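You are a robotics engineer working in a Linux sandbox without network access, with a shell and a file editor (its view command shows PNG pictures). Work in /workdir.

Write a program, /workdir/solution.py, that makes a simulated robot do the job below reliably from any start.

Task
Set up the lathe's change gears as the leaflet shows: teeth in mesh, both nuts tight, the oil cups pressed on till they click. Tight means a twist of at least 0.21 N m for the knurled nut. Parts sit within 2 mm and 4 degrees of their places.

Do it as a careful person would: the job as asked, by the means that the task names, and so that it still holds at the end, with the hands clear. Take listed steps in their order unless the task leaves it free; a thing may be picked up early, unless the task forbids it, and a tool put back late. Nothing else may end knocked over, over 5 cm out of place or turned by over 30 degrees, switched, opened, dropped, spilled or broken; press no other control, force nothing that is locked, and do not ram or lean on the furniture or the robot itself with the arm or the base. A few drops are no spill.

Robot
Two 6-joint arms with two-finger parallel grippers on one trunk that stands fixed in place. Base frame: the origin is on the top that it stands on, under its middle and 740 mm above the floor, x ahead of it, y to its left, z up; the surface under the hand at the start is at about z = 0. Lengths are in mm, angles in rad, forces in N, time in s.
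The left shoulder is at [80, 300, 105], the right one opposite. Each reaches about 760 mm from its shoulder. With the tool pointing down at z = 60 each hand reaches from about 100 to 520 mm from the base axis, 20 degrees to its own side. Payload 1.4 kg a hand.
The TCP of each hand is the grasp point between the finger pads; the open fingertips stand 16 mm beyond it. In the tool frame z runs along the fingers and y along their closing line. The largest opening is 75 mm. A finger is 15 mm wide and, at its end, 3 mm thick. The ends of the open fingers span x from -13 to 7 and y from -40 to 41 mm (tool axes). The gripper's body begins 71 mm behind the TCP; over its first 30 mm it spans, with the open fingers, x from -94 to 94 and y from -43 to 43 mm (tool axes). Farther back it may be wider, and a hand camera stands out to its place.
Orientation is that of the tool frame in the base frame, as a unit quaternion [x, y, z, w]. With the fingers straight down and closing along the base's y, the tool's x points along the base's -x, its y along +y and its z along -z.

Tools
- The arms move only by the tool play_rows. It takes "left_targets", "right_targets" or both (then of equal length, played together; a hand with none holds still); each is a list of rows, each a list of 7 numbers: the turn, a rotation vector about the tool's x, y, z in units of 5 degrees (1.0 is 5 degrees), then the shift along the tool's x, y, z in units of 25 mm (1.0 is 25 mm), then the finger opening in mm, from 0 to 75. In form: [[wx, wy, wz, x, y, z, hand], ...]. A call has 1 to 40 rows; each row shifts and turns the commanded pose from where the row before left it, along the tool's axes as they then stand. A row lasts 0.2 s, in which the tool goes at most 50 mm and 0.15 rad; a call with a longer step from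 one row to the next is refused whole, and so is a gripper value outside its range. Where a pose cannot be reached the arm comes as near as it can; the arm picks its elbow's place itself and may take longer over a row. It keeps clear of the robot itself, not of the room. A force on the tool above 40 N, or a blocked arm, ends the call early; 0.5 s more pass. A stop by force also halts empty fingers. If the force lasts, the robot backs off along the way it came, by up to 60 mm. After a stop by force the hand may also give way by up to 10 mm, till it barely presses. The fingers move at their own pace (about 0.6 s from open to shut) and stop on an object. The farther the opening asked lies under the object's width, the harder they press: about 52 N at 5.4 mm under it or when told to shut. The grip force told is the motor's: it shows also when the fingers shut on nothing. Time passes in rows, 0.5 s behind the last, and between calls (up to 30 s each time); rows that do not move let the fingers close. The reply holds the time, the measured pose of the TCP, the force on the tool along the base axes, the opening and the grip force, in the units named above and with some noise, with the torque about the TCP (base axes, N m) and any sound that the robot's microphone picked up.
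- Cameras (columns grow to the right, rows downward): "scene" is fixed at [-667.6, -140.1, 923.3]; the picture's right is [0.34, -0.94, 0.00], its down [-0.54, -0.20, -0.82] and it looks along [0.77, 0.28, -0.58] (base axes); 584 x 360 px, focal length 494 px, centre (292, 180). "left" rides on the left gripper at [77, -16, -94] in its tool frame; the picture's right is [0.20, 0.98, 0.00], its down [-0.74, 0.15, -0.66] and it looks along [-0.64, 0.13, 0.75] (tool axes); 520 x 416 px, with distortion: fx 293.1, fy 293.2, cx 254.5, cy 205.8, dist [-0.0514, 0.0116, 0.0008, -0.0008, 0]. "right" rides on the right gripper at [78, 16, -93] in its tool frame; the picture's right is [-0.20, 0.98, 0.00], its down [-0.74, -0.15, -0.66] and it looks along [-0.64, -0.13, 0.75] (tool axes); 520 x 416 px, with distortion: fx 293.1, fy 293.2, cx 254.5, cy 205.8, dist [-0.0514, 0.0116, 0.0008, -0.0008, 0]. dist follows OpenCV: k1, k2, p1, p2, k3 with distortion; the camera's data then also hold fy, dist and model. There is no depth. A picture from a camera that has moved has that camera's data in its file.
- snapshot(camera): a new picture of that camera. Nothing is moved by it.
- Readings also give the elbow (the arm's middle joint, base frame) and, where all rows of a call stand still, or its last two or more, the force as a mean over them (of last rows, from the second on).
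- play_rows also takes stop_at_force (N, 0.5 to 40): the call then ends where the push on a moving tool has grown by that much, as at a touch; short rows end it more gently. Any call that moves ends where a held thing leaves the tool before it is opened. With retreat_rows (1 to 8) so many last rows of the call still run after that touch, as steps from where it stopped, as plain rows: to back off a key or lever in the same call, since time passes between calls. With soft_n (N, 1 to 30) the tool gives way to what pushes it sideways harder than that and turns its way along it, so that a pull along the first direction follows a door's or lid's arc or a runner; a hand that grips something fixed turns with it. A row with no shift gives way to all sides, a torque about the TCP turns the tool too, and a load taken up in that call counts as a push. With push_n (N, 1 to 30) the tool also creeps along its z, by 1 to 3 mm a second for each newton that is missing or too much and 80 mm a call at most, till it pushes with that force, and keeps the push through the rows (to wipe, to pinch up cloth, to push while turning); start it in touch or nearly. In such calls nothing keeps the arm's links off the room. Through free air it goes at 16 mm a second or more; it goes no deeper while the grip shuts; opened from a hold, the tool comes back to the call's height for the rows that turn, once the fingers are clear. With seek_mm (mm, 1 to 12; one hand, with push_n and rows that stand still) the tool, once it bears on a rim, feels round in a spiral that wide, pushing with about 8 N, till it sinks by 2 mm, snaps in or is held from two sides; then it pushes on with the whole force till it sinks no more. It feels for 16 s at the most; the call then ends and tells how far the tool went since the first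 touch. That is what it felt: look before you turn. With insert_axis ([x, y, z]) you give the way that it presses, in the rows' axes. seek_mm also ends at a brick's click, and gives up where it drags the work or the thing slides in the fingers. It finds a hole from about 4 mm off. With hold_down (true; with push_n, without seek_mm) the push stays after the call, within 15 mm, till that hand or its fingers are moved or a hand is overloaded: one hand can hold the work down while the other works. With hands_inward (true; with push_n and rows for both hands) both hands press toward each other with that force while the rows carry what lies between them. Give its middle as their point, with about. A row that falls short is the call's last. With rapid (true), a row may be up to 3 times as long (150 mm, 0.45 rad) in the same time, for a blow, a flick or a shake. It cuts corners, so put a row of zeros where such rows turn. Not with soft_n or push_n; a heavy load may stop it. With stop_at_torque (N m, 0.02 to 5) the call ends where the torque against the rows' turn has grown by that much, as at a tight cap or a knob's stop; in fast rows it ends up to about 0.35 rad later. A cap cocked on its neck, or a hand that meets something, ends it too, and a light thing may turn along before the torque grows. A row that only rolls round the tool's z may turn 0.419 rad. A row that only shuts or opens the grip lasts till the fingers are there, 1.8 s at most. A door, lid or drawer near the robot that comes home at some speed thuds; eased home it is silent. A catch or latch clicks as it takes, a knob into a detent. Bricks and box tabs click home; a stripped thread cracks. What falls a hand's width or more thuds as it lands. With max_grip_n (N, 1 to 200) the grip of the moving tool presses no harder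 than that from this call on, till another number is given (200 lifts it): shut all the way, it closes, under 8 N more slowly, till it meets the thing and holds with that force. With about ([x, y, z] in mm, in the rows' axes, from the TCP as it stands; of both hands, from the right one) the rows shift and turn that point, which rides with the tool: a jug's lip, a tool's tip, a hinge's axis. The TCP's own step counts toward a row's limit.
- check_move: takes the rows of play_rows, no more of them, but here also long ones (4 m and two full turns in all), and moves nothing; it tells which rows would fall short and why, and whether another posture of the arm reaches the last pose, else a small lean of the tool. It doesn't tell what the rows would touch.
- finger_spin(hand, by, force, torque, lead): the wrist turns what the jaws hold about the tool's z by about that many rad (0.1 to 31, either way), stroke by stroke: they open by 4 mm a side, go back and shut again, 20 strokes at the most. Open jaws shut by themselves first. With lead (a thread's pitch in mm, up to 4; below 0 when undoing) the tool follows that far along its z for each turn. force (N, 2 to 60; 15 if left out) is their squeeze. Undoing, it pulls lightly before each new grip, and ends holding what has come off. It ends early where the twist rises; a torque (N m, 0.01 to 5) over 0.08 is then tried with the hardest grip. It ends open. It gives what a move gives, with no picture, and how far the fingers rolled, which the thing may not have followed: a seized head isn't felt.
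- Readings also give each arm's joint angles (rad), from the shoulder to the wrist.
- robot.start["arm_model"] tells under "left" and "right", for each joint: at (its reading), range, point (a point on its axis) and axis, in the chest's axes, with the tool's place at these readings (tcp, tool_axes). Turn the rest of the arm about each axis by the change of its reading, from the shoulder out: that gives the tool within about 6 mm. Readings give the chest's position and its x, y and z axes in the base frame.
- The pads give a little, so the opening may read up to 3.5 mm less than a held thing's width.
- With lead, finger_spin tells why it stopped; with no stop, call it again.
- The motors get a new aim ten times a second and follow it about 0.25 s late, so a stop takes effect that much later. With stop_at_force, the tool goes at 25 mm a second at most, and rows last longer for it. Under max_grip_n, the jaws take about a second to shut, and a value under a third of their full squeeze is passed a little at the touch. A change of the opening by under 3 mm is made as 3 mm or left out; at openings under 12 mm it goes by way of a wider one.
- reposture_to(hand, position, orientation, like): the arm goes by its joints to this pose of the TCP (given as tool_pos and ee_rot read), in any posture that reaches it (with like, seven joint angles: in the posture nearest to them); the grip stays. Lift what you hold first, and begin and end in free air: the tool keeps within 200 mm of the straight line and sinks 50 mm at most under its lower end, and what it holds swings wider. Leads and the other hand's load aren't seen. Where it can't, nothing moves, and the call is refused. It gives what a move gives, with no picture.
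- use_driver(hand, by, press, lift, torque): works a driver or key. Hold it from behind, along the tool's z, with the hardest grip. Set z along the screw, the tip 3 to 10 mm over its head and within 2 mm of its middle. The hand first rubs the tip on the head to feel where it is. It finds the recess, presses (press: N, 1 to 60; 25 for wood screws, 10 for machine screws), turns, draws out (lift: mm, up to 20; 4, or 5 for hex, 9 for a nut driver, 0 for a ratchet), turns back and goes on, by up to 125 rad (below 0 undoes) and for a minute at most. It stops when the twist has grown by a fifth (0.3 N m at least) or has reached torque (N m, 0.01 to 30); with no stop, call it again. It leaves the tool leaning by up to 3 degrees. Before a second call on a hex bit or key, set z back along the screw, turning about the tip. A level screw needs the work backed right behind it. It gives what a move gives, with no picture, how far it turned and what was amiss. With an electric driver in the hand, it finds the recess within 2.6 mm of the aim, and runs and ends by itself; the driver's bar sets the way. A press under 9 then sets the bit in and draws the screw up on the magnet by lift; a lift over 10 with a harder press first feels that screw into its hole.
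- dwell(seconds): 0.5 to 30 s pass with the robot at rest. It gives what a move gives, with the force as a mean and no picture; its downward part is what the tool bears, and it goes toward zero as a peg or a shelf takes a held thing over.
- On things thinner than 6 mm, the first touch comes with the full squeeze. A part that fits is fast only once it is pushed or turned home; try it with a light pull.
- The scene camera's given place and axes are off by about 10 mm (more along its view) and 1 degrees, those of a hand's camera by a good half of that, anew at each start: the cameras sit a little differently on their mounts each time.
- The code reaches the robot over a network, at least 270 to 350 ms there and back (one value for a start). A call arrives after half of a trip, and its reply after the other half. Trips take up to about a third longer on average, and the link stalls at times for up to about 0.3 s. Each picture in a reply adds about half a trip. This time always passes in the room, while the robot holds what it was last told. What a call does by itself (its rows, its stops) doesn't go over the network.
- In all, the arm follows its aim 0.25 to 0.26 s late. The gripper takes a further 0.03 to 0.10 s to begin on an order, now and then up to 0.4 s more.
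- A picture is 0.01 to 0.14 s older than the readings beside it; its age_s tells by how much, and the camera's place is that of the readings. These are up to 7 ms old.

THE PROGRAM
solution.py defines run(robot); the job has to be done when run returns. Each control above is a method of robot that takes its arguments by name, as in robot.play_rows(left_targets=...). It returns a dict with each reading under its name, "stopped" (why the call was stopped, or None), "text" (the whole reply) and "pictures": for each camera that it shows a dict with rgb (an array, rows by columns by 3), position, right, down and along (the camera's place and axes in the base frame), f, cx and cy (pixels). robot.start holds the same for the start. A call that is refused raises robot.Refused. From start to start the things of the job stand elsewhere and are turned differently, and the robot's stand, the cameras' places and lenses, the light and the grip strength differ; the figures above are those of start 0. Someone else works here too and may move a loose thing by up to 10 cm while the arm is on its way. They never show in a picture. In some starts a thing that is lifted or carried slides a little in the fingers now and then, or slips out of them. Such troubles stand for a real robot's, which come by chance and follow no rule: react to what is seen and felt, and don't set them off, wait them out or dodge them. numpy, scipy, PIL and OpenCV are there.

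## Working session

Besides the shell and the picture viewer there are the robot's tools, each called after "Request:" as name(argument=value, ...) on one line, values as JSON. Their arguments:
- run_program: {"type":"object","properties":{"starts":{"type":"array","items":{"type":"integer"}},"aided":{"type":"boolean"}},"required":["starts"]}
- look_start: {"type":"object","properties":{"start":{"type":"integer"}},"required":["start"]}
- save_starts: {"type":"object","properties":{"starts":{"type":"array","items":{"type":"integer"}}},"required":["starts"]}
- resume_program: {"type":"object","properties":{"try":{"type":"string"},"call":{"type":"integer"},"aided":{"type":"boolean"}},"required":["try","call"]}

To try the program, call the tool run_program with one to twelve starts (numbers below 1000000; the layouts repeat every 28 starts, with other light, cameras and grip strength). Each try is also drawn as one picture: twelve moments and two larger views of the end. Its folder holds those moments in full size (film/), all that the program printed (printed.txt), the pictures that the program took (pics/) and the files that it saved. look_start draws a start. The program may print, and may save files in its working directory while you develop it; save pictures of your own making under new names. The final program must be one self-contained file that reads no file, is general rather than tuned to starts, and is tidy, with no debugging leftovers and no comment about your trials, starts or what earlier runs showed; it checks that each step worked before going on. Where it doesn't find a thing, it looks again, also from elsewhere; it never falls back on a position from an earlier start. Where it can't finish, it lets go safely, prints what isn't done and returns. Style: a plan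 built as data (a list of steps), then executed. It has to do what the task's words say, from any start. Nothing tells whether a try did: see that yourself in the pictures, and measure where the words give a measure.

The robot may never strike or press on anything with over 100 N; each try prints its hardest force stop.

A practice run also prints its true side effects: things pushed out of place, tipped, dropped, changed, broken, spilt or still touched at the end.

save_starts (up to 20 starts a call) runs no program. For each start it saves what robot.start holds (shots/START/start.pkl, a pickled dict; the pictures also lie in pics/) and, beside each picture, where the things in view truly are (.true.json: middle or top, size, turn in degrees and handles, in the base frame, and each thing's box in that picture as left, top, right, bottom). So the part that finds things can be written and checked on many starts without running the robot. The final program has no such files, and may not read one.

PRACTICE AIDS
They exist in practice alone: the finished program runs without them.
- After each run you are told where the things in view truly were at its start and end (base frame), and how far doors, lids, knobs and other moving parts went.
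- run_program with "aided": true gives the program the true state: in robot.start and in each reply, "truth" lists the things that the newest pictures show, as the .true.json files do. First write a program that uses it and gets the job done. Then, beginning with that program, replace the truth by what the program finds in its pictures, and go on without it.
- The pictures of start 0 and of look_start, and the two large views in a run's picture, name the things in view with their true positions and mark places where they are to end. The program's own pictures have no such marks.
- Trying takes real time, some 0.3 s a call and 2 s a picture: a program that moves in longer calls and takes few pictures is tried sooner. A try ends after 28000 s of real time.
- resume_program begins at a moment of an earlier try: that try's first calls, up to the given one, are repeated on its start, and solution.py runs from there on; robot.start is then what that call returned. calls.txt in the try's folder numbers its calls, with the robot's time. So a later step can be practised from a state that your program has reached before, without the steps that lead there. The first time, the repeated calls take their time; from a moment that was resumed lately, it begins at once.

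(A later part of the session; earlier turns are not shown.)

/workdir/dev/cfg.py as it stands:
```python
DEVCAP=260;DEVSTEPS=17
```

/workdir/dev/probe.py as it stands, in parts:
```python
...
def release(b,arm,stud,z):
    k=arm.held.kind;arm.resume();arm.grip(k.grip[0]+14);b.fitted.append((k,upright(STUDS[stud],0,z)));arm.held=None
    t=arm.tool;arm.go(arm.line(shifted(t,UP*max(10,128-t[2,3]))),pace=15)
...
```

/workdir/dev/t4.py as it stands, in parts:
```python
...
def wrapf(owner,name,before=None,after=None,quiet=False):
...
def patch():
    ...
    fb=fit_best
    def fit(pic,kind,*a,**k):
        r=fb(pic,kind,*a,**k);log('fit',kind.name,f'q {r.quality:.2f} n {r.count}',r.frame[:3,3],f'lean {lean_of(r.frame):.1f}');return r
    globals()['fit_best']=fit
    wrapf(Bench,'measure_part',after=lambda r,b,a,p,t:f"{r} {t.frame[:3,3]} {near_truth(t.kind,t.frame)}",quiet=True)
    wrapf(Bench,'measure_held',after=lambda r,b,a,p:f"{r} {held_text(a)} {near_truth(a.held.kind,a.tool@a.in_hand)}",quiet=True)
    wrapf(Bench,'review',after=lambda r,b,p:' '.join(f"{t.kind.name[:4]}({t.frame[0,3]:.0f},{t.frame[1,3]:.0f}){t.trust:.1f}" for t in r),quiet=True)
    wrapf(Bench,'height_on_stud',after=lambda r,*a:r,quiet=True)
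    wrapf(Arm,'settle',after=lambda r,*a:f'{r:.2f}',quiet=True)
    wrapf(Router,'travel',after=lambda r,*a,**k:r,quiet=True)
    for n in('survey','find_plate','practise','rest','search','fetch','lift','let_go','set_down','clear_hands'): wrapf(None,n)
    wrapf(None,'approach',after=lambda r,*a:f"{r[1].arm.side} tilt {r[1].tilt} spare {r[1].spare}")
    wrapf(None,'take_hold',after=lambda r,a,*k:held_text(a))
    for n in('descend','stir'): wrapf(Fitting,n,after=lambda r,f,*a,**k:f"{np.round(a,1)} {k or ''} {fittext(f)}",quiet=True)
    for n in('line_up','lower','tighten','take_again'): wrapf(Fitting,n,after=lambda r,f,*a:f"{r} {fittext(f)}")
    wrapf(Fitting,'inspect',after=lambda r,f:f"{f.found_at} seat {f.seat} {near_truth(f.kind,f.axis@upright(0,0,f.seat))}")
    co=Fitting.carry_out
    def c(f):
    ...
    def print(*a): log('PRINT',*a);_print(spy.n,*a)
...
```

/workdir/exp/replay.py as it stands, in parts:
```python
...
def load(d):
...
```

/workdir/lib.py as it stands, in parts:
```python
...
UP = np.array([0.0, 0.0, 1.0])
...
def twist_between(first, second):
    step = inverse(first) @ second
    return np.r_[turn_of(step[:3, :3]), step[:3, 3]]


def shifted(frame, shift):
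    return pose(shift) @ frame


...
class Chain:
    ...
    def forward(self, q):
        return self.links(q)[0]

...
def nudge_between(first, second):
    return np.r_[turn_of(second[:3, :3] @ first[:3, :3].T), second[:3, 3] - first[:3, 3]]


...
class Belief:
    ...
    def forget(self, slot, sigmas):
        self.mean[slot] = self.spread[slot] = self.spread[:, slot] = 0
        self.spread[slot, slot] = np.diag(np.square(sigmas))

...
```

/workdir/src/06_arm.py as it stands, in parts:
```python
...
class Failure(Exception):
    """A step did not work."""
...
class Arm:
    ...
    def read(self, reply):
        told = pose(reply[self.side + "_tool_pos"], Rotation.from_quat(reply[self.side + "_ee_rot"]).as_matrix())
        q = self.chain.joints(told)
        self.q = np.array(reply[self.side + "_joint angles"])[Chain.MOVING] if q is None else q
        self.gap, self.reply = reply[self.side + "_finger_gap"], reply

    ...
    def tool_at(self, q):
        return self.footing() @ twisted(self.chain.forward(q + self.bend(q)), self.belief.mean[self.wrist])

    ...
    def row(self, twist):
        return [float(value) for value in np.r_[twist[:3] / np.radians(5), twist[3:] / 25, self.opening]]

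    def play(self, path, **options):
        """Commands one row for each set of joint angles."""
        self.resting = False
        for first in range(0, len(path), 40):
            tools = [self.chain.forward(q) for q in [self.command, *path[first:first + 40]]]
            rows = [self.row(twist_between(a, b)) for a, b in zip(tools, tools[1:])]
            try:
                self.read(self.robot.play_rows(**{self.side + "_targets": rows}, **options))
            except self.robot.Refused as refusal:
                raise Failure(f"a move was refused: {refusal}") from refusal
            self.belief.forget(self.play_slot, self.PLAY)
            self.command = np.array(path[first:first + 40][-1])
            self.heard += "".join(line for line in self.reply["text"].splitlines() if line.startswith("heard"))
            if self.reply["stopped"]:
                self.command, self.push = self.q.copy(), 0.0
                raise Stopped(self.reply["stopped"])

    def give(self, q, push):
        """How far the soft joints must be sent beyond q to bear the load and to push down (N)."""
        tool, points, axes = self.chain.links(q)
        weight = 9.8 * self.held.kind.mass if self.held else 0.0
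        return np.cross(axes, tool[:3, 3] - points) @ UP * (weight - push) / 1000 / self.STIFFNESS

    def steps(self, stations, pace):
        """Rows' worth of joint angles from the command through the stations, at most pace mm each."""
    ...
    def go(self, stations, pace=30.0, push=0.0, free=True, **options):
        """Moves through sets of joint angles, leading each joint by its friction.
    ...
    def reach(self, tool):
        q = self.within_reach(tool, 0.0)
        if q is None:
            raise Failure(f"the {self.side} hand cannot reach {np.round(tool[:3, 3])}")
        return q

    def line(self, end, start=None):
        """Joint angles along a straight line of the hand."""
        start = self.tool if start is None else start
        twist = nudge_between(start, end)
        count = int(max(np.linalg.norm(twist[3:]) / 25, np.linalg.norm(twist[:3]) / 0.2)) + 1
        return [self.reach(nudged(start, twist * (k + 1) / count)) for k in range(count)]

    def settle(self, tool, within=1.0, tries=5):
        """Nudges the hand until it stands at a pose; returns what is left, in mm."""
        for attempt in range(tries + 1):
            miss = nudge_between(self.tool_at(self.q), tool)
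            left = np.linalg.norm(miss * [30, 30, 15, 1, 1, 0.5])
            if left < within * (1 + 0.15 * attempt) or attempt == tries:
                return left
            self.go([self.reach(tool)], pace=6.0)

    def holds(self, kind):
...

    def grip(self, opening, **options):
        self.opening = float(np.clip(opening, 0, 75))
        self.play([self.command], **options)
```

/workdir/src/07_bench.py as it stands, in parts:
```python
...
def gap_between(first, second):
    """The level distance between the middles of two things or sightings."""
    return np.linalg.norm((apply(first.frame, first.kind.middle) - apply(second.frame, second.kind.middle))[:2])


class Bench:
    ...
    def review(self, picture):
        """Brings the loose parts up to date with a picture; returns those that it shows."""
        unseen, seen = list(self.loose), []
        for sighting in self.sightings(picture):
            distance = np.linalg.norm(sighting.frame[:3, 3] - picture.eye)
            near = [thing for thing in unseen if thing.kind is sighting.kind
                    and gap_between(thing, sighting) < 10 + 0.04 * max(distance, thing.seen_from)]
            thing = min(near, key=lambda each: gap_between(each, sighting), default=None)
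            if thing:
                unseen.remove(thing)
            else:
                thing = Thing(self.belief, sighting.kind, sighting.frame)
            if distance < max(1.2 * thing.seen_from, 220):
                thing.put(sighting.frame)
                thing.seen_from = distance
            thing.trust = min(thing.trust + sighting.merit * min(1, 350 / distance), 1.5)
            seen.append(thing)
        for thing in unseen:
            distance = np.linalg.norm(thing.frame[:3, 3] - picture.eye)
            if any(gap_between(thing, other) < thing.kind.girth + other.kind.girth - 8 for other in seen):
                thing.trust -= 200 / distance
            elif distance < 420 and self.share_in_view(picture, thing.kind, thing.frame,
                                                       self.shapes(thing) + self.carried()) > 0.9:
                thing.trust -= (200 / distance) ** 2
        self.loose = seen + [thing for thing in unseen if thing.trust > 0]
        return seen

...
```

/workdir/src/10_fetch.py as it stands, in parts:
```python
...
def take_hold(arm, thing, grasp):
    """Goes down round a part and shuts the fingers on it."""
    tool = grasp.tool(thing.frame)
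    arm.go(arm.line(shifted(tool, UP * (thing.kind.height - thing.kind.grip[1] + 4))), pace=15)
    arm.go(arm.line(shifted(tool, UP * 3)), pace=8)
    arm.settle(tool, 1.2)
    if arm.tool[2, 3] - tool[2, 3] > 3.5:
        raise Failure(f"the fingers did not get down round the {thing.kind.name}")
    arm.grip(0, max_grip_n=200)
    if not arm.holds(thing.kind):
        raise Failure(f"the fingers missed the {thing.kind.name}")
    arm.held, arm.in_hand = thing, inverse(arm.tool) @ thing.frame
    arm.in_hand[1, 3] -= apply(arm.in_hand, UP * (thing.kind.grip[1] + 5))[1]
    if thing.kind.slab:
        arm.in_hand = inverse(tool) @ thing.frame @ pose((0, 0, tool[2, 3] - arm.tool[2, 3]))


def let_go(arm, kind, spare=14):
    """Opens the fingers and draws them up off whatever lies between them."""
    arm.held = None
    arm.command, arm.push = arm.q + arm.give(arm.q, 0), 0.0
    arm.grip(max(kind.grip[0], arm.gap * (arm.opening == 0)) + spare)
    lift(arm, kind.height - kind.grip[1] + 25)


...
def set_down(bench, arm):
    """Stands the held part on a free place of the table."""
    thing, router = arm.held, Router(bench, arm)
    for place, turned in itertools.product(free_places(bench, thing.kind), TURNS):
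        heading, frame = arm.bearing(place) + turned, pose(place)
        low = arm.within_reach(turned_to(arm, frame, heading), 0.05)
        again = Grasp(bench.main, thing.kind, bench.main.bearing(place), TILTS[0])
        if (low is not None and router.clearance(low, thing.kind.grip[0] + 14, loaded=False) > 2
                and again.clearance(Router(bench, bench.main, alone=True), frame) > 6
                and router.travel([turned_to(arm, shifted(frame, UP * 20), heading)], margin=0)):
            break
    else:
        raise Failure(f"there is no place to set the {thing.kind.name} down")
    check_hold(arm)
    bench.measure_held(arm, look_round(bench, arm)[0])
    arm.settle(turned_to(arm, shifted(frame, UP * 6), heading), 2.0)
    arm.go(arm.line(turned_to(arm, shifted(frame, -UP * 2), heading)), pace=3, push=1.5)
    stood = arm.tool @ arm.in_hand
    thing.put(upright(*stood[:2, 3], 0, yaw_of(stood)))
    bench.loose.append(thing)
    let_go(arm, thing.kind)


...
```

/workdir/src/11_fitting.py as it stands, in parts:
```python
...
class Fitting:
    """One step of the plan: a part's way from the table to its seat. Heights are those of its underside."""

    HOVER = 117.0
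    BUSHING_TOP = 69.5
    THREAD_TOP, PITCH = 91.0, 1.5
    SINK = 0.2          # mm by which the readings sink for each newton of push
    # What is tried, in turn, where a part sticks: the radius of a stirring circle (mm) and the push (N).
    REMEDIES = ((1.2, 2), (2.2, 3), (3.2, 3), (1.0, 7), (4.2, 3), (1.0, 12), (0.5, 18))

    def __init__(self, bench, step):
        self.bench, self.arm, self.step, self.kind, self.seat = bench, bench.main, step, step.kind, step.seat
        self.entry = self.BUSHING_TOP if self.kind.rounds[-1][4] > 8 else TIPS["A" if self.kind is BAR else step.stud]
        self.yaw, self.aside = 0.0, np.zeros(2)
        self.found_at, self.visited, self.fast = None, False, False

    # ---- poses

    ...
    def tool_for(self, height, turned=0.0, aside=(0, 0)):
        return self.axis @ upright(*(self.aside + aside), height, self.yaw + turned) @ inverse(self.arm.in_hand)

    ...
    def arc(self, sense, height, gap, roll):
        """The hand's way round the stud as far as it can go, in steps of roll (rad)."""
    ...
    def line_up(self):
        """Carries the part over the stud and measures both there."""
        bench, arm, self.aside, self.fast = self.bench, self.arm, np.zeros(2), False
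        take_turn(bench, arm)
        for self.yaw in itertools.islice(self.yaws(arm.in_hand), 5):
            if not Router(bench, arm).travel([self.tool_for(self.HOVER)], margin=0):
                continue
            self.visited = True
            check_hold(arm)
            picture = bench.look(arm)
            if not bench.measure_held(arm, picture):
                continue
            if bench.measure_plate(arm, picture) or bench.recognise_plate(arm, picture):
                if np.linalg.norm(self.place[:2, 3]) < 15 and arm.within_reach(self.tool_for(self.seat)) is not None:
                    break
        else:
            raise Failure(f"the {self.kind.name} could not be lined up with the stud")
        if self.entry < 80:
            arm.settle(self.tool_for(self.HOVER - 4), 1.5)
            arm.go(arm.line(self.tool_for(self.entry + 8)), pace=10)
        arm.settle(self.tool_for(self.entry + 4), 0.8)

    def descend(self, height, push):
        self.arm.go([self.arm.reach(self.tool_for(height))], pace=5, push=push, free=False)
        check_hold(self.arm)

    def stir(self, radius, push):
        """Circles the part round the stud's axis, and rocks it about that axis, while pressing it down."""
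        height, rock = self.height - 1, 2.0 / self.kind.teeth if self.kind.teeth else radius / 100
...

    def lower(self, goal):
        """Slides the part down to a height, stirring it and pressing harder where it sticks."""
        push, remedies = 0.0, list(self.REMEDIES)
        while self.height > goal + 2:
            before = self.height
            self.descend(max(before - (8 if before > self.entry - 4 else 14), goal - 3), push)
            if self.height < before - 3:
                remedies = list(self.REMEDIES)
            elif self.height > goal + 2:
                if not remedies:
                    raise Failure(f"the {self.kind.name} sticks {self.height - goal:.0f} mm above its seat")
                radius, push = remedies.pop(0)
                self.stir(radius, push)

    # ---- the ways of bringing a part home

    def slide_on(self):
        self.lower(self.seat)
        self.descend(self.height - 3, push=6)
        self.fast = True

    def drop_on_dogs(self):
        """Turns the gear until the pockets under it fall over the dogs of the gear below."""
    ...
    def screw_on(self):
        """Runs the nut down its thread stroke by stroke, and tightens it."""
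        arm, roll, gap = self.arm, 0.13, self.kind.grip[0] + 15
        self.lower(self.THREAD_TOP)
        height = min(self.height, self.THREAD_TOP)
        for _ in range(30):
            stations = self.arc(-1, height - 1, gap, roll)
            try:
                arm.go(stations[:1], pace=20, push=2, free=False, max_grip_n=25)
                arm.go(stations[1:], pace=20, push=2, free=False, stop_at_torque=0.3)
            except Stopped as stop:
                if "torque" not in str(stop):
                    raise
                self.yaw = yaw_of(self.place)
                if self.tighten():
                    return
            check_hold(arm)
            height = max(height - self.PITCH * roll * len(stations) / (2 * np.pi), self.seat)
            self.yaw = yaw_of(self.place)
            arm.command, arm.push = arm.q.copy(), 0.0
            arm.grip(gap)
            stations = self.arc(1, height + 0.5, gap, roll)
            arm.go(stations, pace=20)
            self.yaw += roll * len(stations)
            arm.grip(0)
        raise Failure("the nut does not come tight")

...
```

```bash
cd /workdir && cut -c1-170 runs/043_start1/log.txt | sed -n '331,$p' | grep -v "  \. " | head -150; cat dev/tw.py
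```

```text
 133  218.6      settle -> 1.67
 134  219.9    take_hold -> in_hand [ 3.6  0.1 30.5] tilt 0.216 side -0.004
 134  219.9    lift 
 135  221.3  line_up 
 136  225.1    travel -> True
 137    0.0    look 26
 137    0.0    fit steel gear q 0.72 n 81 [420.1 191.4 116.2] lean 0.4
 137    0.0    fit steel gear q 0.71 n 82 [420.1 191.5 116.2] lean 0.3
 137    0.0    measure_held -> True in_hand [ 1.8  0.2 32. ] tilt 0.203 side -0.009 err [-1.  -0.6 -0.9]
 137    0.0    fit gear plate q 0.77 n 141 [371.2 144.9  -0.6] lean 0.1
 138  227.1    settle -> 0.57
 144  234.4    settle -> 1.15
 144  234.4  line_up -> None h 71.5 xy [-0.4  0.3] lean 0.2 yaw 1.76 push 0.0
 144  234.4  lower 
 145  235.8    descend -> [63.5  0. ]  h 66.7 xy [-1.1 -0. ] lean 0.1 yaw 1.76 push 0.0
 146  237.1    descend -> [58.7  0. ]  h 66.2 xy [0.2 0.8] lean 0.5 yaw 1.76 push 0.0
 147  241.6    stir -> [1.2 2. ]  h 66.7 xy [-1.2 -0.4] lean 0.3 yaw 1.77 push 2
 148  243.1    descend -> [58.7  2. ]  h 66.3 xy [0.7 1.1] lean 0.3 yaw 1.76 push 2
 149  247.4    stir -> [2.2 3. ]  h 66.5 xy [-1.6 -0.4] lean 0.3 yaw 1.77 push 3
 150  248.8    descend -> [58.5  3. ]  h 65.7 xy [-0.1  0.6] lean 0.3 yaw 1.77 push 3
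 151  253.1    stir -> [3.2 3. ]  h 65.8 xy [-1.6 -0.2] lean 0.4 yaw 1.75 push 3
 152  254.6    descend -> [57.8  3. ]  h 65.3 xy [-0.5  0.4] lean 0.3 yaw 1.77 push 3
 153  258.9    stir -> [1. 7.]  h 65.3 xy [-1.7 -0.1] lean 0.2 yaw 1.77 push 7
 154  260.5    descend -> [51.3  7. ]  h 62.8 xy [-0.2  0.5] lean 0.9 yaw 1.77 push 7
 155  264.8    stir -> [4.2 3. ]  h 63.0 xy [-1.8 -0.4] lean 0.6 yaw 1.75 push 3
 156  266.4    descend -> [49.  3.]  h 62.4 xy [-0.9  0.6] lean 0.6 yaw 1.76 push 3
 157  270.7    stir -> [ 1. 12.]  h 63.6 xy [-2.  -0.2] lean 0.4 yaw 1.76 push 12
 158  272.4    descend -> [49.6 12. ]  h 59.7 xy [-0.3  0.8] lean 0.5 yaw 1.77 push 12
 159  273.4    descend -> [45.7 12. ]  h 59.4 xy [-0.4  0.7] lean 0.8 yaw 1.77 push 12
 160  278.1    stir -> [1.2 2. ]  h 59.3 xy [-2.   0.1] lean 0.3 yaw 1.77 push 2
 161  279.8    descend -> [45.3  2. ]  h 58.6 xy [-0.3  1. ] lean 0.6 yaw 1.77 push 2
 162  284.1    stir -> [2.2 3. ]  h 59.4 xy [-1.8 -0. ] lean 0.3 yaw 1.77 push 3
 163  285.7    descend -> [45.4  3. ]  h 58.9 xy [-0.5  0.6] lean 0.6 yaw 1.77 push 3
 164  290.2    stir -> [3.2 3. ]  h 59.3 xy [-2.1 -0.3] lean 0.4 yaw 1.75 push 3
 165  291.9    descend -> [45.3  3. ]  h 58.5 xy [-0.6  0.5] lean 0.8 yaw 1.76 push 3
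 166  296.1    stir -> [1. 7.]  h 60.1 xy [-1.7  0.2] lean 0.3 yaw 1.77 push 7
 167  298.2    descend -> [46.1  7. ]  h 58.9 xy [-0.2  0.8] lean 0.8 yaw 1.77 push 7
 168  302.5    stir -> [4.2 3. ]  h 59.3 xy [-1.9 -0.1] lean 0.6 yaw 1.75 push 3
 169  304.1    descend -> [45.3  3. ]  h 58.3 xy [-1.3  0.7] lean 1.0 yaw 1.76 push 3
 170  308.4    stir -> [ 1. 12.]  h 60.3 xy [-2.  -0.1] lean 0.3 yaw 1.77 push 12
 171  310.5    descend -> [46.3 12. ]  h 58.9 xy [-0.4  0.7] lean 1.0 yaw 1.77 push 12
 172  314.7    stir -> [ 0.5 18. ]  h 57.6 xy [-2.1 -0.2] lean 0.1 yaw 1.76 push 18
 173  316.2    descend -> [43.6 18. ]  h 54.9 xy [-0.8  0.8] lean 0.9 yaw 1.77 push 18
 173  316.2  lower FAILS the steel gear sticks 33 mm above its seat
 173  316.2  PRINT Trouble: the steel gear sticks 33 mm above its seat.
 173  316.2  let_go 
 174  317.5    lift 
 175  319.1  lift 
 176  321.0  inspect 
 177    0.0    look 27
 177    0.0    fit gear plate q 0.73 n 215 [370.6 144.2  -0.5] lean 0.1
 177    0.0    height_on_stud -> 51.654539565954515
 178  324.3    travel -> True
 179    0.0    look 28
 179    0.0    fit gear plate q 0.70 n 176 [371.4 144.    0.2] lean 0.1
 179    0.0    height_on_stud -> 51.8606665443069
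 179    0.0  inspect -> 51.8606665443069 seat 21.7 err [ -1.   -0.9 -30.7]
 179    0.0  take_again 
 180  327.9    travel -> True
 180  327.9    take_hold 
 183  331.7      settle -> 1.36
 184  333.5    take_hold -> in_hand [ 5.6 -0.  33.2] tilt 0.225 side 0.000
 184  333.5  take_again -> None h 52.1 xy [-0.9 -0.4] lean 0.0 yaw -0.00 push 0.0
 184  333.5  lower 
 185  334.7    descend -> [38.1  0. ]  h 51.7 xy [-0.2  0.7] lean 0.8 yaw -0.00 push 0.0
 186  339.0    stir -> [1.2 2. ]  h 52.7 xy [-1.7 -0. ] lean 0.5 yaw 0.00 push 2
 187  340.7    descend -> [38.7  2. ]  h 52.1 xy [0.2 0.8] lean 0.7 yaw 0.01 push 2
 188  344.9    stir -> [2.2 3. ]  h 52.8 xy [-1.4 -0.2] lean 0.6 yaw 0.00 push 3
 189  346.9    descend -> [38.8  3. ]  h 52.2 xy [0.8 1.2] lean 1.0 yaw 0.00 push 3
 190  351.4    stir -> [3.2 3. ]  h 52.8 xy [-1.5 -0.7] lean 0.6 yaw -0.01 push 3
 191  353.1    descend -> [38.8  3. ]  h 51.9 xy [-0.1  0.3] lean 0.7 yaw -0.00 push 3
 192  357.4    stir -> [1. 7.]  h 53.7 xy [-1.5 -0.8] lean 0.5 yaw 0.00 push 7
 193  359.4    descend -> [39.7  7. ]  h 52.4 xy [0.6 0.7] lean 0.9 yaw 0.01 push 7
 194  363.7    stir -> [4.2 3. ]  h 53.0 xy [-1.8 -0.5] lean 0.3 yaw -0.01 push 3
 195  365.4    descend -> [39.  3.]  h 52.0 xy [-0.2  0.6] lean 0.8 yaw -0.00 push 3
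 196  369.6    stir -> [ 1. 12.]  h 54.1 xy [-1.2 -0.6] lean 0.4 yaw 0.00 push 12
 197  371.7    descend -> [40.1 12. ]  h 52.8 xy [0.3 0.4] lean 0.7 yaw 0.00 push 12
 198  376.0    stir -> [ 0.5 18. ]  h 47.7 xy [-1.1 -1. ] lean 0.5 yaw -0.01 push 18
 199  377.3    descend -> [33.7 18. ]  h 46.7 xy [0.  0.5] lean 1.3 yaw 0.00 push 18
 199  377.3  lower FAILS the steel gear sticks 25 mm above its seat
 199  377.3  PRINT Trouble: the steel gear sticks 25 mm above its seat.
 199  377.3  let_go 
 200  378.5    lift 
 201  380.2  lift 
 202  382.4  inspect 
 203    0.0    look 29
 203    0.0    fit gear plate q 0.71 n 224 [370.7 144.2  -0.7] lean 0.1
 203    0.0    height_on_stud -> 40.95702957435582
 204  385.6    travel -> True
 205    0.0    look 30
 205    0.0    fit gear plate q 0.73 n 179 [371.4 144.2   0.1] lean 0.0
 205    0.0    height_on_stud -> 40.67802714420225
 205    0.0  inspect -> 40.67802714420225 seat 21.7 err [ -1.   -0.9 -19.7]
 205    0.0  take_again 
 206  389.3    travel -> True
 206  389.3    take_hold 
 211  395.6      settle -> 1.71
 212  397.3    take_hold -> in_hand [ 3.4 -0.  31.7] tilt 0.214 side 0.003
 212  397.3  take_again -> None h 40.9 xy [-0.   0.1] lean 0.0 yaw -0.00 push 0.0
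 212  397.3  lower 
 213  399.0    descend -> [26.9  0. ]  h 40.3 xy [0.2 0.4] lean 0.2 yaw -0.00 push 0.0
 214  403.3    stir -> [1.2 2. ]  h 41.3 xy [-1.8 -0.1] lean 0.3 yaw 0.00 push 2
 215  404.9    descend -> [27.3  2. ]  h 40.5 xy [-0.4  0.7] lean 0.6 yaw 0.00 push 2
 216  409.2    stir -> [2.2 3. ]  h 41.2 xy [-1.7 -0.5] lean 0.4 yaw 0.00 push 3
 217  411.1    descend -> [27.2  3. ]  h 40.5 xy [0.1 0.5] lean 0.6 yaw 0.00 push 3
 218  415.6    stir -> [3.2 3. ]  h 41.0 xy [-1.7 -0.9] lean 0.4 yaw -0.01 push 3
 219  417.2    descend -> [27.  3.]  h 40.5 xy [-0.4  0.3] lean 0.6 yaw -0.01 push 3
 220  421.5    stir -> [1. 7.]  h 42.0 xy [-1.7 -0.6] lean 0.3 yaw 0.00 push 7
 221  423.6    descend -> [28.  7.]  h 40.7 xy [0.4 0.7] lean 0.6 yaw 0.00 push 7
 222  427.8    stir -> [4.2 3. ]  h 41.0 xy [-1.6 -0.9] lean 0.4 yaw -0.01 push 3
 223  429.5    descend -> [27.  3.]  h 40.3 xy [0.2 0.4] lean 0.6 yaw -0.00 push 3
 224  433.8    stir -> [ 1. 12.]  h 42.1 xy [-1.5 -0.7] lean 0.3 yaw 0.00 push 12
 225  435.8    descend -> [28.1 12. ]  h 39.4 xy [0.2 0.1] lean 0.4 yaw 0.01 push 12
 226  440.1    stir -> [ 0.5 18. ]  h 37.8 xy [-0.9 -1.2] lean 0.7 yaw -0.00 push 18
 227  441.6    descend -> [23.8 18. ]  h 31.9 xy [-0. -0.] lean 0.6 yaw 0.00 push 18
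 228  443.0    descend -> [18.7 18. ]  h 24.9 xy [-0.  -0.2] lean 0.6 yaw 0.00 push 18
 229  444.3    descend -> [18.7 18. ]  h 24.4 xy [-0.1 -0.3] lean 0.1 yaw 0.00 push 18
 230  449.2    stir -> [1.2 2. ]  h 23.0 xy [-1.7 -0. ] lean 0.2 yaw 0.00 push 2
 230  449.2  lower -> None h 23.0 xy [-1.7 -0. ] lean 0.2 yaw 0.00 push 2
 231  451.0  descend -> [20.] {'push': 6} h 22.9 xy [-0.4  0.8] lean 0.2 yaw 0.00 push 6
 231  451.0  let_go 
 232  452.3    lift 
 233  453.9  lift 
 234  455.8  inspect 
 235    0.0    look 31
 235    0.0    fit gear plate q 0.74 n 193 [370.4 144.1  -0.5] lean 0.2
 235    0.0    height_on_stud -> 22.709628302364926
 235    0.0  inspect -> 22.709628302364926 seat 21.7 err [-1.1 -0.9 -1.7]
 235    0.0  ===== iron gear B real 625 cpu 22
 235    0.0  fetch 
 235    0.0    approach 
 235    0.0      search 
 236  460.3      travel -> True
 237    0.0      look 32
 237    0.0      fit gear plate q 0.91 n 46 [370.5 142.7  -0.2] lean 0.3
 237    0.0      review -> spac(158,-153)1.5 spac(266,-73)1.5 wash(391,25)1.5 iron(217,13)1.5
 237    0.0      fit iron gear q 0.84 n 164 [216.6  13.5  -0.7] lean 0.1
 237    0.0      measure_part -> True [216.6  13.4  -0.1] err [-1.4 -0.6 -2.2]
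 237    0.0    approach -> left tilt 0.22 spare 24
 237    0.0    take_hold 
 239  463.5      settle -> 1.17
 240  464.7    take_hold -> in_hand [ 7.8  0.  31.7] tilt 0.219 side -0.000
 240  464.7    lift 
 241  466.2  line_up 
 242  469.7    travel -> True
 243    0.0    look 33
 243    0.0    fit iron gear q 0.86 n 139 [376.6 155.7 115.4] lean 0.6
 243    0.0    measure_held -> True in_hand [ 7.6  0.3 31.7] tilt 0.218 side -0.001 err [-0.4 -0.4 -1.7]
 243    0.0    fit gear plate q 0.76 n 129 [371.6 143.9   0.6] lean 0.2
 245  472.6    settle -> 1.38
def twist_down(b,arm,stud,yaw,z0,z1,amp=.12,rate=1.5,off=(0,0),half=2,n=None,circ=0):
    n=n or int((z0-z1)/rate);ts=[]
    for k in range(1,n+1):
        ph=(k/half+.5)%2;a=amp*2*(min(ph,2-ph)-.5)
        c=circ*np.array([np.cos(k*np.pi/4),np.sin(k*np.pi/4),0])*(k<n)
        ts.append(shifted(tool_for(b,arm,stud,z0+(z1-z0)*k/n,yaw+a),c+[*off,0]))
    arm.play([arm.reach(t) for t in ts]);print('twist',z1,where(b,arm,stud))
def cone(b,arm,stud,yaw,z0,z1,amp,n=16,per=8):
    ts=[];pl=b.plate.frame@upright(STUDS[stud],0);h=height(b,arm)
    for k in range(1,n+1):
        a=amp*np.array([np.cos(k*2*np.pi/per),np.sin(k*2*np.pi/per),0])*(k<n)
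        f=pl@pose((0,0,h+4),turn(a))@pose((0,0,-4));f=shifted(f,UP*(z0+(z1-z0)*k/n-h))@upright(0,0,0,yaw)
        ts.append(f@inverse(arm.in_hand))
    arm.play([arm.reach(t) for t in ts]);print('cone',amp,round(z1,1),where(b,arm,stud))
def push(b,arm,stud,n,rows=8):
    arm.call('play_rows',**{arm.side+'_targets':[arm.row(np.zeros(6))]*rows},push_n=n,insert_axis=[float(x) for x in -arm.tool[2,:3]]);arm.resume()
    print('push',n,arm.reply['time'],where(b,arm,stud))
def shot(arm,name,sc=2):
    pic=arm.picture();cv2.imwrite(name,cv2.resize(pic.rgb[::-1,::-1,::-1],None,fx=sc,fy=sc,interpolation=cv2.INTER_CUBIC));return pic
def aim(arm,p,h,tilt,dist):
    R=hand_axes(h,tilt);cam=arm.mount;t=pose((0,0,0),R);c=t@cam
    way=c[:3,:3]@unit(np.array([0,-.25,1]));return pose(p-way*dist-c[:3,3],R)
def zoom(pic,p,half=60,sc=4):
    u=np.clip(np.round(pic.project(p)[0]).astype(int),half,np.array(pic.rgb.shape[1::-1])-half)
    return cv2.resize(pic.rgb[u[1]-half:u[1]+half,u[0]-half:u[0]+half][::-1,::-1,::-1],None,fx=sc,fy=sc,interpolation=cv2.INTER_CUBIC)
KJ=np.array([85,85,85,42,13,15.])
def give(arm,point,force):
    _,P,A=arm.chain.links(arm.q);return np.cross(A,point-P)@force/1000/KJ
def press(b,arm,stud,yaw,z,most=30,step=9,log=True,calls=22):
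    f=0;arm.resume();stalls=0;hs=[]
    for i in range(calls):
        h=height(b,arm)
        if h<z+1.0 and (i>0 and d<.6): break
        st=min(step,max(h-z+3,3));q=arm.reach(tool_for(b,arm,stud,h-st,yaw))
        cmd=q+give(arm,(arm.tool@arm.in_hand)[:3,3],UP*(arm.held.kind.mass*9.8-f))+(np.sign(q-arm.q)*.5*arm.DEAD_BAND)*(np.abs(q-arm.q)>.004)
        if not arm.play(arm.steps([cmd],6)): print('STOP',arm.reply['stopped']);break
        d=h-height(b,arm);hs.append(f'{f:.0f}N>{height(b,arm):.1f}/{lean_of(arm.tool@arm.in_hand):.1f}')
        stalls=stalls+1 if f>=most and d<.5 else 0
        if stalls>=2: break
        f=float(np.clip(f+.45*(step-d),0,most))
    if log: print('press',' '.join(hs));print('   ',where(b,arm,stud))
    h=height(b,arm);arm.play(arm.steps([arm.q+give(arm,arm.tool[:3,3],-UP*2)],15));return h
def tyaw(arm,name):
    for cam in (arm.side,'scene'):
        for t in arm.robot.snapshot(camera=cam).get('truth',[]):
            if t['name']==name: return np.radians(t['yaw'])
def short(arm,*names):
    return [(t['centre'],t['yaw'],t['tilt']) for t in arm.robot.snapshot(camera=arm.side).get('truth',[]) if t['name'] in names and t['centre'][2]>28]
```

```bash
cd /workdir && cut -c1-170 runs/043_start1/log.txt | awk '($1>=138 && $1<=160) || ($1>=171 && $1<=175) || ($1>=224 && $1<=233) || $1>=244' | grep "  \. \|descend"; grep -n "def resume" -A12 dev/probe.py lib.py | head -40; tail -3 runs/043_start1/log.txt
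```

```text
 138  227.1    . 1  l [417.1 194.9 144.9] h0.02 t-0.20 gap 29.3 F[-5.8  1.  -3.8] tz 0.01 
 139  228.7    . 4  l [417.2 195.2 106. ] h0.02 t-0.19 gap 29.3 F[ 5.1 -0.9 -0.5] tz -0.05 
 140  229.8    . 1  l [418.3 193.9 102.8] h0.02 t-0.20 gap 29.3 F[ 5.6 -2.5 -0.1] tz 0.06 
 141  231.0    . 1  l [418.8 193.8 102.1] h0.01 t-0.20 gap 29.3 F[ 5.5 -2.4 -0.9] tz 0.05 
 142  232.2    . 2  l [418.6 194.9 102.8] h0.01 t-0.20 gap 29.3 F[ 5.7 -3.3 -0.2] tz -0.01 
 143  233.3    . 1  l [418.4 195.  103. ] h0.01 t-0.20 gap 29.3 F[ 5.6 -1.4  0.5] tz 0.03 
 144  234.4    . 1  l [418.2 194.7 103. ] h0.01 t-0.20 gap 29.3 F[ 5.8 -1.5 -0.8] tz 0.01 
 145  235.8    . 3  l [418.3 195.4  98.1] h0.01 t-0.20 gap 29.3 F[ 4.9 -2.5  1.7] tz 0.02 
 145  235.8    descend -> [63.5  0. ]  h 66.7 xy [-1.1 -0. ] lean 0.1 yaw 1.76 push 0.0
 146  237.1    . 2  l [417.7 194.1  97.6] h0.01 t-0.21 gap 29.3 F[ 4.1 -1.4  4.4] tz 0.03 
 146  237.1    descend -> [58.7  0. ]  h 66.2 xy [0.2 0.8] lean 0.5 yaw 1.76 push 0.0
 147  241.6    . 18  l [418.  195.7  97.7] h0.02 t-0.21 gap 29.3 F[-5.9  1.  -3. ] tz -0.06 
 148  243.1    . 3  l [417.7 193.5  97.3] h0.02 t-0.21 gap 29.3 F[ 2.7 -0.3  7. ] tz 0.02 
 148  243.1    descend -> [58.7  2. ]  h 66.3 xy [0.7 1.1] lean 0.3 yaw 1.76 push 2
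 149  247.4    . 17  l [418.3 196.1  97.3] h0.02 t-0.21 gap 29.0 F[-1.1  0.3 -0.4] tz -0.11 
 150  248.8    . 3  l [417.9 194.3  96.5] h0.02 t-0.21 gap 29.0 F[ 2.4 -0.8  8. ] tz 0.05 
 150  248.8    descend -> [58.5  3. ]  h 65.7 xy [-0.1  0.6] lean 0.3 yaw 1.77 push 3
 151  253.1    . 17  l [418.3 196.   96.6] h0.00 t-0.21 gap 29.0 F[-6.2  1.3 -2.8] tz -0.09 
 152  254.6    . 3  l [418.1 194.7  96.1] h0.02 t-0.21 gap 29.0 F[ 2.1 -0.2  6.9] tz -0.10 
 152  254.6    descend -> [57.8  3. ]  h 65.3 xy [-0.5  0.4] lean 0.3 yaw 1.77 push 3
 153  258.9    . 17  l [418.6 196.   95.3] h0.01 t-0.21 gap 29.0 F[-4.2  1.1  2.5] tz -0.06 
 154  260.5    . 4  l [417.6 194.5  92.8] h0.02 t-0.22 gap 29.0 F[ 1.1  0.2 13.6] tz -0.06 
 154  260.5    descend -> [51.3  7. ]  h 62.8 xy [-0.2  0.5] lean 0.9 yaw 1.77 push 7
 155  264.8    . 17  l [418.3 196.3  93.8] h-0.00 t-0.21 gap 29.0 F[-5.1  0.6 -1.4] tz -0.06 
 156  266.4    . 4  l [418.3 194.9  93.2] h0.01 t-0.21 gap 29.0 F[ 3.  -1.4 11.6] tz -0.12 
 156  266.4    descend -> [49.  3.]  h 62.4 xy [-0.9  0.6] lean 0.6 yaw 1.76 push 3
 157  270.7    . 17  l [418.6 196.2  92.6] h0.01 t-0.21 gap 29.0 F[-5.8  1.2  7.2] tz -0.13 
 158  272.4    . 4  l [418.  194.4  88.7] h0.02 t-0.21 gap 29.0 F[ 2.7  0.9 18.2] tz -0.08 
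 158  272.4    descend -> [49.6 12. ]  h 59.7 xy [-0.3  0.8] lean 0.5 yaw 1.77 push 12
 159  273.4    . 1  l [417.9 194.5  88.4] h0.02 t-0.22 gap 29.0 F[ 1.   0.7 19.1] tz -0.01 
 159  273.4    descend -> [45.7 12. ]  h 59.4 xy [-0.4  0.7] lean 0.8 yaw 1.77 push 12
 160  278.1    . 19  l [418.9 196.   90.3] h0.02 t-0.21 gap 29.0 F[-5.8  1.2 -2. ] tz -0.07 
 171  310.5    . 6  l [417.8 194.6  87.8] h0.02 t-0.22 gap 29.0 F[ 1.1 -0.4 17.9] tz -0.06 
 171  310.5    descend -> [46.3 12. ]  h 58.9 xy [-0.4  0.7] lean 1.0 yaw 1.77 push 12
 172  314.7    . 17  l [418.9 196.2  85.5] h0.01 t-0.20 gap 29.0 F[ 1.1 -0.2 12.3] tz -0.09 
 173  316.2    . 3  l [418.1 194.7  82.7] h0.02 t-0.22 gap 29.0 F[ 1.5  0.2 18.5] tz -0.07 
 173  316.2    descend -> [43.6 18. ]  h 54.9 xy [-0.8  0.8] lean 0.9 yaw 1.77 push 18
 174  317.5    . 1  l [416.8 195.1  78.7] h0.03 t-0.21 gap 43.7 F[-0.4  0.3 15.8] tz -0.05 
 175  319.1      . 4  l [405.9 198.6  81.1] h0.03 t-0.13 gap 43.9 F[-5.4  2.8 -1.9] tz -0.04 
 224  433.8    . 17  l [419.2 195.6  71.1] h-0.01 t-0.22 gap 28.8 F[-3.5  0.5  6.1] tz -0.12 
 225  435.8    . 6  l [418.5 193.9  68.4] h0.01 t-0.22 gap 28.8 F[ 1.2  0.2 18.9] tz -0.04 
 225  435.8    descend -> [28.1 12. ]  h 39.4 xy [0.2 0.1] lean 0.4 yaw 0.01 push 12
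 226  440.1    . 17  l [418.9 195.4  65.7] h-0.01 t-0.20 gap 28.6 F[-2.6  1.4 13.4] tz -0.18 
 227  441.6    . 3  l [418.3 194.2  59.7] h0.00 t-0.22 gap 28.6 F[ 1.4 -1.  18. ] tz -0.04 
 227  441.6    descend -> [23.8 18. ]  h 31.9 xy [-0. -0.] lean 0.6 yaw 0.00 push 18
 228  443.0    . 3  l [418.2 194.3  52.7] h0.00 t-0.22 gap 28.6 F[-0.7 -1.  19.5] tz -0.05 
 228  443.0    descend -> [18.7 18. ]  h 24.9 xy [-0.  -0.2] lean 0.6 yaw 0.00 push 18
 229  444.3    . 2  l [418.5 194.3  52.2] h0.00 t-0.21 gap 28.6 F[-3.7  1.9 16.8] tz -0.01 
 229  444.3    descend -> [18.7 18. ]  h 24.4 xy [-0.1 -0.3] lean 0.1 yaw 0.00 push 18
 230  449.2    . 20  l [419.8 195.3  54. ] h-0.00 t-0.22 gap 28.6 F[-2.2  0.   1. ] tz -0.09 
 231  451.0  . 5  l [419.4 193.7  53.1] h0.00 t-0.22 gap 28.6 F[ 0.4 -0.5  9.1] tz -0.08 
 231  451.0  descend -> [20.] {'push': 6} h 22.9 xy [-0.4  0.8] lean 0.2 yaw 0.00 push 6
 232  452.3    . 1  l [418.9 194.1  51.4] h0.00 t-0.21 gap 43.7 F[0.7 0.6 6.5] tz -0.08 
 233  453.9      . 4  l [413.5 196.   70.4] h0.00 t-0.18 gap 43.7 F[-2.2  1.  -2.5] tz -0.02 
 244  471.6    . 2  l [378.1 151.9 145.7] h0.01 t-0.22 gap 29.5 F[ 2.  -0.3 -1.6] tz 0.04 
 245  472.6    . 1  l [377.8 150.4 145.8] h0.00 t-0.22 gap 29.5 F[-0.3 -0.3 -2.8] tz 0.06 
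 246  474.1    . 3  l [375.3 148.6 109.2] h0.00 t-0.20 gap 29.5 F[ 5.3 -2.2 -2.8] tz 0.03 
 247  475.1    . 1  l [378.5 148.7 105.9] h0.00 t-0.22 gap 29.5 F[ 3.5 -2.6 -2. ] tz 0.03 
 248  476.2    . 1  l [378.5 148.5 104.7] h0.00 t-0.22 gap 29.5 F[ 3.7 -2.8 -1.7] tz -0.02 
 249  477.3    . 1  l [378.  149.  104.2] h-0.00 t-0.21 gap 29.5 F[ 2.9 -1.8 -2.6] tz 0.04 
 250  478.4    . 1  l [377.1 148.  104.3] h0.00 t-0.21 gap 29.5 F[ 3.1 -0.9 -3.1] tz 0.01 
 251  479.4    . 1  l [377.2 148.6 104.4] h0.00 t-0.21 gap 29.5 F[ 4.8 -2.1 -2.5] tz -0.02 
 252  480.9    . 3  l [377.5 149.6  97.8] h0.00 t-0.21 gap 29.5 F[ 4.4 -2.1  0. ] tz -0.01 
 252  480.9    descend -> [63.8  0. ]  h 65.2 xy [-0.6 -0.1] lean 0.2 yaw 2.95 push 0.0
 253  482.4    . 3  l [376.4 148.2  97.2] h-0.00 t-0.23 gap 29.5 F[ 3.6 -0.9  5.6] tz 0.01 
 253  482.4    descend -> [51.2  0. ]  h 64.6 xy [0.9 0.6] lean 0.9 yaw 2.94 push 0.0
 254  485.8    . 13  l [377.4 149.3  97.7] h0.00 t-0.22 gap 29.5 F[ 1.7  0.  -3.9] tz -0.03 
 255  487.9    . 6  l [377.3 149.3  94.6] h0.01 t-0.23 gap 29.5 F[ 2.8 -1.2  9.4] tz -0.04 
 255  487.9    descend -> [51.5  2. ]  h 62.4 xy [-0.5  0.3] lean 0.6 yaw 2.95 push 2
 256  489.0    . 1  l [377.2 149.3  94.4] h0.01 t-0.23 gap 29.5 F[ 2.2 -1.9 10.1] tz 0.06 
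 256  489.0    descend -> [48.4  2. ]  h 62.2 xy [-0.5  0.3] lean 0.7 yaw 2.95 push 2
 257  492.6    . 14  l [377.8 149.6  95.4] h0.00 t-0.22 gap 29.5 F[-0.7  0.4 -4.6] tz -0.04 
 258  494.7    . 6  l [377.1 148.7  94.6] h0.01 t-0.23 gap 29.5 F[ 2.2 -0.7  9.1] tz -0.03 
 258  494.7    descend -> [49.2  2. ]  h 62.4 xy [0.1 0.5] lean 0.5 yaw 2.95 push 2
 259  498.4    . 14  l [377.9 150.2  95.1] h-0.01 t-0.22 gap 29.5 F[-3.6  1.  -1.9] tz -0.07 
 260  500.1    . 4  l [377.1 149.2  94.3] h-0.01 t-0.23 gap 29.5 F[ 2.7 -1.1 11.1] tz -0.14 
 260  500.1    descend -> [49.1  3. ]  h 62.3 xy [-0.4  0.3] lean 0.8 yaw 2.94 push 3
 260  500.1    . 14  l [377.1 149.2  94.3] h-0.01 t-0.23 gap 29.5 F[ 2.7 -1.1 11.1] tz -0.14 
 260  500.1    . 14  l [377.1 149.2  94.3] h-0.01 t-0.23 gap 29.5 F[ 2.7 -1.1 11.1] tz -0.14 
 260  500.1    PRINT exit call cap
 260  500.1    end real 674 cpu 23
```

```bash
cd /workdir && for d in runs/042_*; do echo $d $(stat -c '%y' $d/pics/$(ls $d/pics | head -1) | cut -c12-19) $(stat -c '%y' $d/survey.pkl | cut -c12-19) $(stat -c '%y' $d/film.png | cut -c12-19); done; ls runs/043_start1; nproc; python - <<'E'
import sys;sys.path.insert(0,'/workdir')
import pickle,numpy as np
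np.set_printoptions(suppress=True,precision=2,linewidth=200)
L=pickle.load(open('runs/043_start1/calls.pkl','rb'))
for n in list(range(144,148))+[154,158,159,171,172,173,225,226,227,228,229,230,231,252,253,255,256]:
    r=L[n-1][2];print(n,r['left_wrist_force'],r['left_torque'])
print(L[100][2]['text'])
E
```

```text
runs/042_start101 00:00:00 21:34:54 00:00:00
runs/042_start104 00:00:00 21:35:02 00:00:00
runs/042_start133 00:00:00 21:34:55 00:00:00
runs/042_start166 00:00:00 21:35:03 00:00:00
runs/042_start39 00:00:00 21:35:12 00:00:00
runs/042_start4 00:00:00 21:34:51 00:00:00
runs/042_start40 00:00:00 21:35:18 00:00:00
runs/042_start69 00:00:00 21:34:38 00:00:00
runs/042_start71 00:00:00 21:34:48 00:00:00
runs/042_start9 00:00:00 21:34:53 00:00:00
calls.pkl
calls.txt
ck_125.pkl
ck_235.pkl
ck_25.pkl
ck_49.pkl
ck_76.pkl
film
film.png
log.txt
pics
printed.txt
recs.pkl
solution.py
2
144 [5.8, -1.5, -0.8] [-0.01, -0.05, 0.01]
145 [4.9, -2.5, 1.7] [0.05, 0.08, 0.02]
146 [4.1, -1.4, 4.4] [0.08, 0.05, 0.03]
147 [-5.9, 1.0, -3.0] [-0.06, -0.04, -0.06]
154 [1.1, 0.2, 13.6] [-0.03, 0.04, -0.06]
158 [2.7, 0.9, 18.2] [-0.03, 0.0, -0.08]
159 [1.0, 0.7, 19.1] [-0.06, 0.02, -0.01]
171 [1.1, -0.4, 17.9] [-0.06, 0.01, -0.06]
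172 [1.1, -0.2, 12.3] [-0.1, -0.03, -0.09]
173 [1.5, 0.2, 18.5] [-0.07, -0.01, -0.07]
225 [1.2, 0.2, 18.9] [-0.03, 0.06, -0.04]
226 [-2.6, 1.4, 13.4] [-0.08, -0.01, -0.18]
227 [1.4, -1.0, 18.0] [-0.03, 0.0, -0.04]
228 [-0.7, -1.0, 19.5] [-0.05, -0.05, -0.05]
229 [-3.7, 1.9, 16.8] [-0.07, -0.15, -0.01]
230 [-2.2, 0.0, 1.0] [-0.02, -0.02, -0.09]
231 [0.4, -0.5, 9.1] [-0.09, 0.0, -0.08]
252 [4.4, -2.1, 0.0] [0.1, 0.05, -0.01]
253 [3.6, -0.9, 5.6] [0.03, 0.13, 0.01]
255 [2.8, -1.2, 9.4] [0.14, 0.09, -0.04]
256 [2.2, -1.9, 10.1] [0.11, 0.1, 0.06]
time: 169.5
left_tool_pos: [372.7, 292.9, 41.4]
left_ee_rot: [-0.017, 0.994, 0.005, 0.106]
left_wrist_force: [0.4, 0.4, 2.4]
left_torque: [-0.06, 0.06, -0.04]
left_finger_gap: 42.0
left_grasp_force: 0.0
left_joint angles: [0.024, 0.175, 0.0, 1.957, 0.799, 1.59, 0.056]
left_elbow: [125.9, 298.0, 364.9]
right_tool_pos: [205.3, -298.2, 158.8]
right_ee_rot: [-0.016, 0.999, -0.003, 0.045]
right_wrist_force: [0.4, -0.1, 0.4]
right_torque: [0.04, 0.01, -0.03]
right_finger_gap: 0.0
right_grasp_force: 32.4
right_joint angles: [0.021, -0.387, 0.0, 1.988, 1.449, 1.578, -0.01]
right_elbow: [-19.9, -302.0, 350.2]
left joints allow a turn about the tool's z of: [2.269, -2.094]
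chest position: [0.1, 0.0, 105.0]
chest axes: [[1.0, 0.0, 0.0], [0.0, 1.0, 0.0], [0.0, 0.0, 1.0]]
```

```bash
cd /workdir && python - <<'E'
import re
def sub(path,a,b):
    s=open(path).read();assert s.count(a)==1,(path,a,s.count(a));open(path,'w').write(s.replace(a,b))
A='src/06_arm.py'
sub(A,'''    def play(self, path, **options):
        """Commands one row for each set of joint angles."""
        self.resting = False
        for first in range(0, len(path), 40):
            tools = [self.chain.forward(q) for q in [self.command, *path[first:first + 40]]]
            rows = [self.row(twist_between(a, b)) for a, b in zip(tools, tools[1:])]
            try:
                self.read(self.robot.play_rows(**{self.side + "_targets": rows}, **options))
            except self.robot.Refused as refusal:
                raise Failure(f"a move was refused: {refusal}") from refusal
            self.belief.forget(self.play_slot, self.PLAY)
            self.command = np.array(path[first:first + 40][-1])
''','''    def play(self, path, then_open=None, **options):
        """Commands one row for each set of joint angles, and after them another opening if one is given."""
        self.resting, path = False, [self.command, *path]
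        rows = [self.row(twist_between(self.chain.forward(a), self.chain.forward(b))) for a, b in zip(path, path[1:])]
        if then_open is not None:
            self.opening = float(np.clip(then_open, 0, 75))
            rows, path = rows + [self.row(np.zeros(6))], path + path[-1:]
        for first in range(0, len(rows), 40):
            try:
                self.read(self.robot.play_rows(**{self.side + "_targets": rows[first:first + 40]}, **options))
            except self.robot.Refused as refusal:
                raise Failure(f"a move was refused: {refusal}") from refusal
            self.belief.forget(self.play_slot, self.PLAY)
            self.command = np.array(path[:first + 41][-1])
''')
sub(A,'''    def settle(self, tool, within=1.0, tries=5):
        """Nudges the hand until it stands at a pose; returns what is left, in mm."""
        for attempt in range(tries + 1):
            miss = nudge_between(self.tool_at(self.q), tool)
            left = np.linalg.norm(miss * [30, 30, 15, 1, 1, 0.5])
            if left < within * (1 + 0.15 * attempt) or attempt == tries:
                return left
            self.go([self.reach(tool)], pace=6.0)
''','''    def settle(self, tool, within, height_within):
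        """Nudges the hand until it stands at a pose, urging on the joints that stick."""
        urge = np.zeros(6)
        for attempt in range(5):
            miss = nudge_between(self.tool_at(self.q), tool) * [30, 30, 15, 1, 1, within / height_within]
            if np.linalg.norm(miss) < within * (1 + 0.15 * attempt):
                break
            before, goal = self.q, self.reach(tool)
            self.go([goal + urge], pace=6.0)
            stuck = (np.abs(self.q - before) < 0.3 * np.abs(goal - before)) & (np.abs(goal - self.q) > self.FINEST)
            urge = stuck * (urge + 0.25 * self.DEAD_BAND * np.sign(goal - before))
''')
sub(A,'''    def grip(self, opening, **options):
        self.opening = float(np.clip(opening, 0, 75))
        self.play([self.command], **options)
''','''    def release(self, opening):
        """Stops pushing and opens the fingers."""
        self.push = 0.0
        self.play(self.steps([self.q], 25.0), then_open=opening)
''')
F='src/10_fetch.py'
sub(F,'''    arm.go(arm.line(shifted(tool, UP * (thing.kind.height - thing.kind.grip[1] + 4))), pace=15)
    arm.go(arm.line(shifted(tool, UP * 3)), pace=8)
    arm.settle(tool, 1.2)
''','''    above = shifted(tool, UP * (thing.kind.height - thing.kind.grip[1] + 4))
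    arm.go(arm.line(above) + arm.line(shifted(tool, UP * 2), above), pace=8)
    arm.settle(tool, 1.2, 2.0)
''')
sub(F,"    arm.grip(0, max_grip_n=200)\n","    arm.play([], then_open=0, max_grip_n=200)\n")
sub(F,'''    arm.command, arm.push = arm.q + arm.give(arm.q, 0), 0.0
    arm.grip(max(kind.grip[0], arm.gap * (arm.opening == 0)) + spare)
''','''    arm.release(max(kind.grip[0], arm.gap * (arm.opening == 0)) + spare)
''')
sub(F,"heading), 2.0)\n","heading), 2.0, 4.0)\n")
T='src/11_fitting.py'
sub(T,'''    SINK = 0.2          # mm by which the readings sink for each newton of push
    # What is tried, in turn, where a part sticks: the radius of a stirring circle (mm) and the push (N).
    REMEDIES = ((1.2, 2), (2.2, 3), (3.2, 3), (1.0, 7), (4.2, 3), (1.0, 12), (0.5, 18))
''','''    SINK = 0.12         # mm by which the readings sink for each newton of push
    HARDEST = 30.0      # N
''')
sub(T,'''            arm.settle(self.tool_for(self.HOVER - 4), 1.5)
            arm.go(arm.line(self.tool_for(self.entry + 8)), pace=10)
        arm.settle(self.tool_for(self.entry + 4), 0.8)
''','''            arm.settle(self.tool_for(self.HOVER - 4), 1.8, 5.0)
            arm.go(arm.line(self.tool_for(self.entry + 8)), pace=10)
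        arm.settle(self.tool_for(self.entry + 4.5), 0.9, 3.0)
''')
s=open(T).read()
a=s.index('    def lower(self, goal):');b=s.index('    # ---- the ways')
s=s[:a]+'''    def lower(self, goal):
        """Slides the part down to a height, stirring it where it catches and pressing harder where it is snug."""
        push, stalls = 0.0, 0
        while self.height > goal + 1.5:
            before = self.height
            aim = max(before - (8 if before > self.entry - 3 else 16), goal - 3)
            self.descend(aim, push)
            stalls = stalls + 1 if self.height > before - 1.2 else 0
            if stalls and self.height < goal + 3:
                break
            if stalls > 7:
                raise Failure(f"the {self.kind.name} sticks {self.height - goal:.0f} mm above its seat")
            snug = self.height < self.entry - 2 and self.entry == self.BUSHING_TOP
            meshing = self.kind.teeth and abs(self.height - self.seat - 12) < 3
            push = float(np.clip(push + (0.4 if snug else 0.15) * (self.height - aim), 0, self.HARDEST))
            if stalls and (meshing or not snug or stalls > 3):
                self.stir(1.0 if snug else min(0.5 + stalls, 4.5), push if snug else min(push + 1, 4))

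'''+s[b:]
s=s.replace('''        self.lower(self.seat)
        self.descend(self.height - 3, push=6)
''','''        self.lower(self.seat)
        self.descend(self.height - 4, self.arm.push + 6)
''')
s=s.replace('''            arm.command, arm.push = arm.q.copy(), 0.0
            arm.grip(gap)
            stations = self.arc(1, height + 0.5, gap, roll)
            arm.go(stations, pace=20)
            self.yaw += roll * len(stations)
            arm.grip(0)
''','''            arm.release(gap)
            stations = self.arc(1, height + 0.5, gap, roll)
            arm.go(stations, pace=20, then_open=0)
            self.yaw += roll * len(stations)
''')
open(T,'w').write(s)
B='src/07_bench.py'
sub(B,'''            if thing:
                unseen.remove(thing)
            else:
''','''            if thing:
                unseen.remove(thing)
            elif sighting.merit < 0.45 and any(other.trust > 0.6 and gap_between(other, sighting) < other.kind.radius + 5
                                               for other in unseen):
                continue
            else:
''')
D='dev/t4.py'
sub(D,"    wrapf(Arm,'settle',after=lambda r,*a:f'{r:.2f}',quiet=True)\n","    wrapf(Arm,'settle',after=lambda r,a,t,*k:nudge_between(t,a.tool_at(a.q))[3:],quiet=True)\n")
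E
echo "DEVCAP=750;DEVSTEPS=17" > dev/cfg.py; python build.py dev/common.py dev/t4.py dev/cfg.py
```

```text
1958 lines
```

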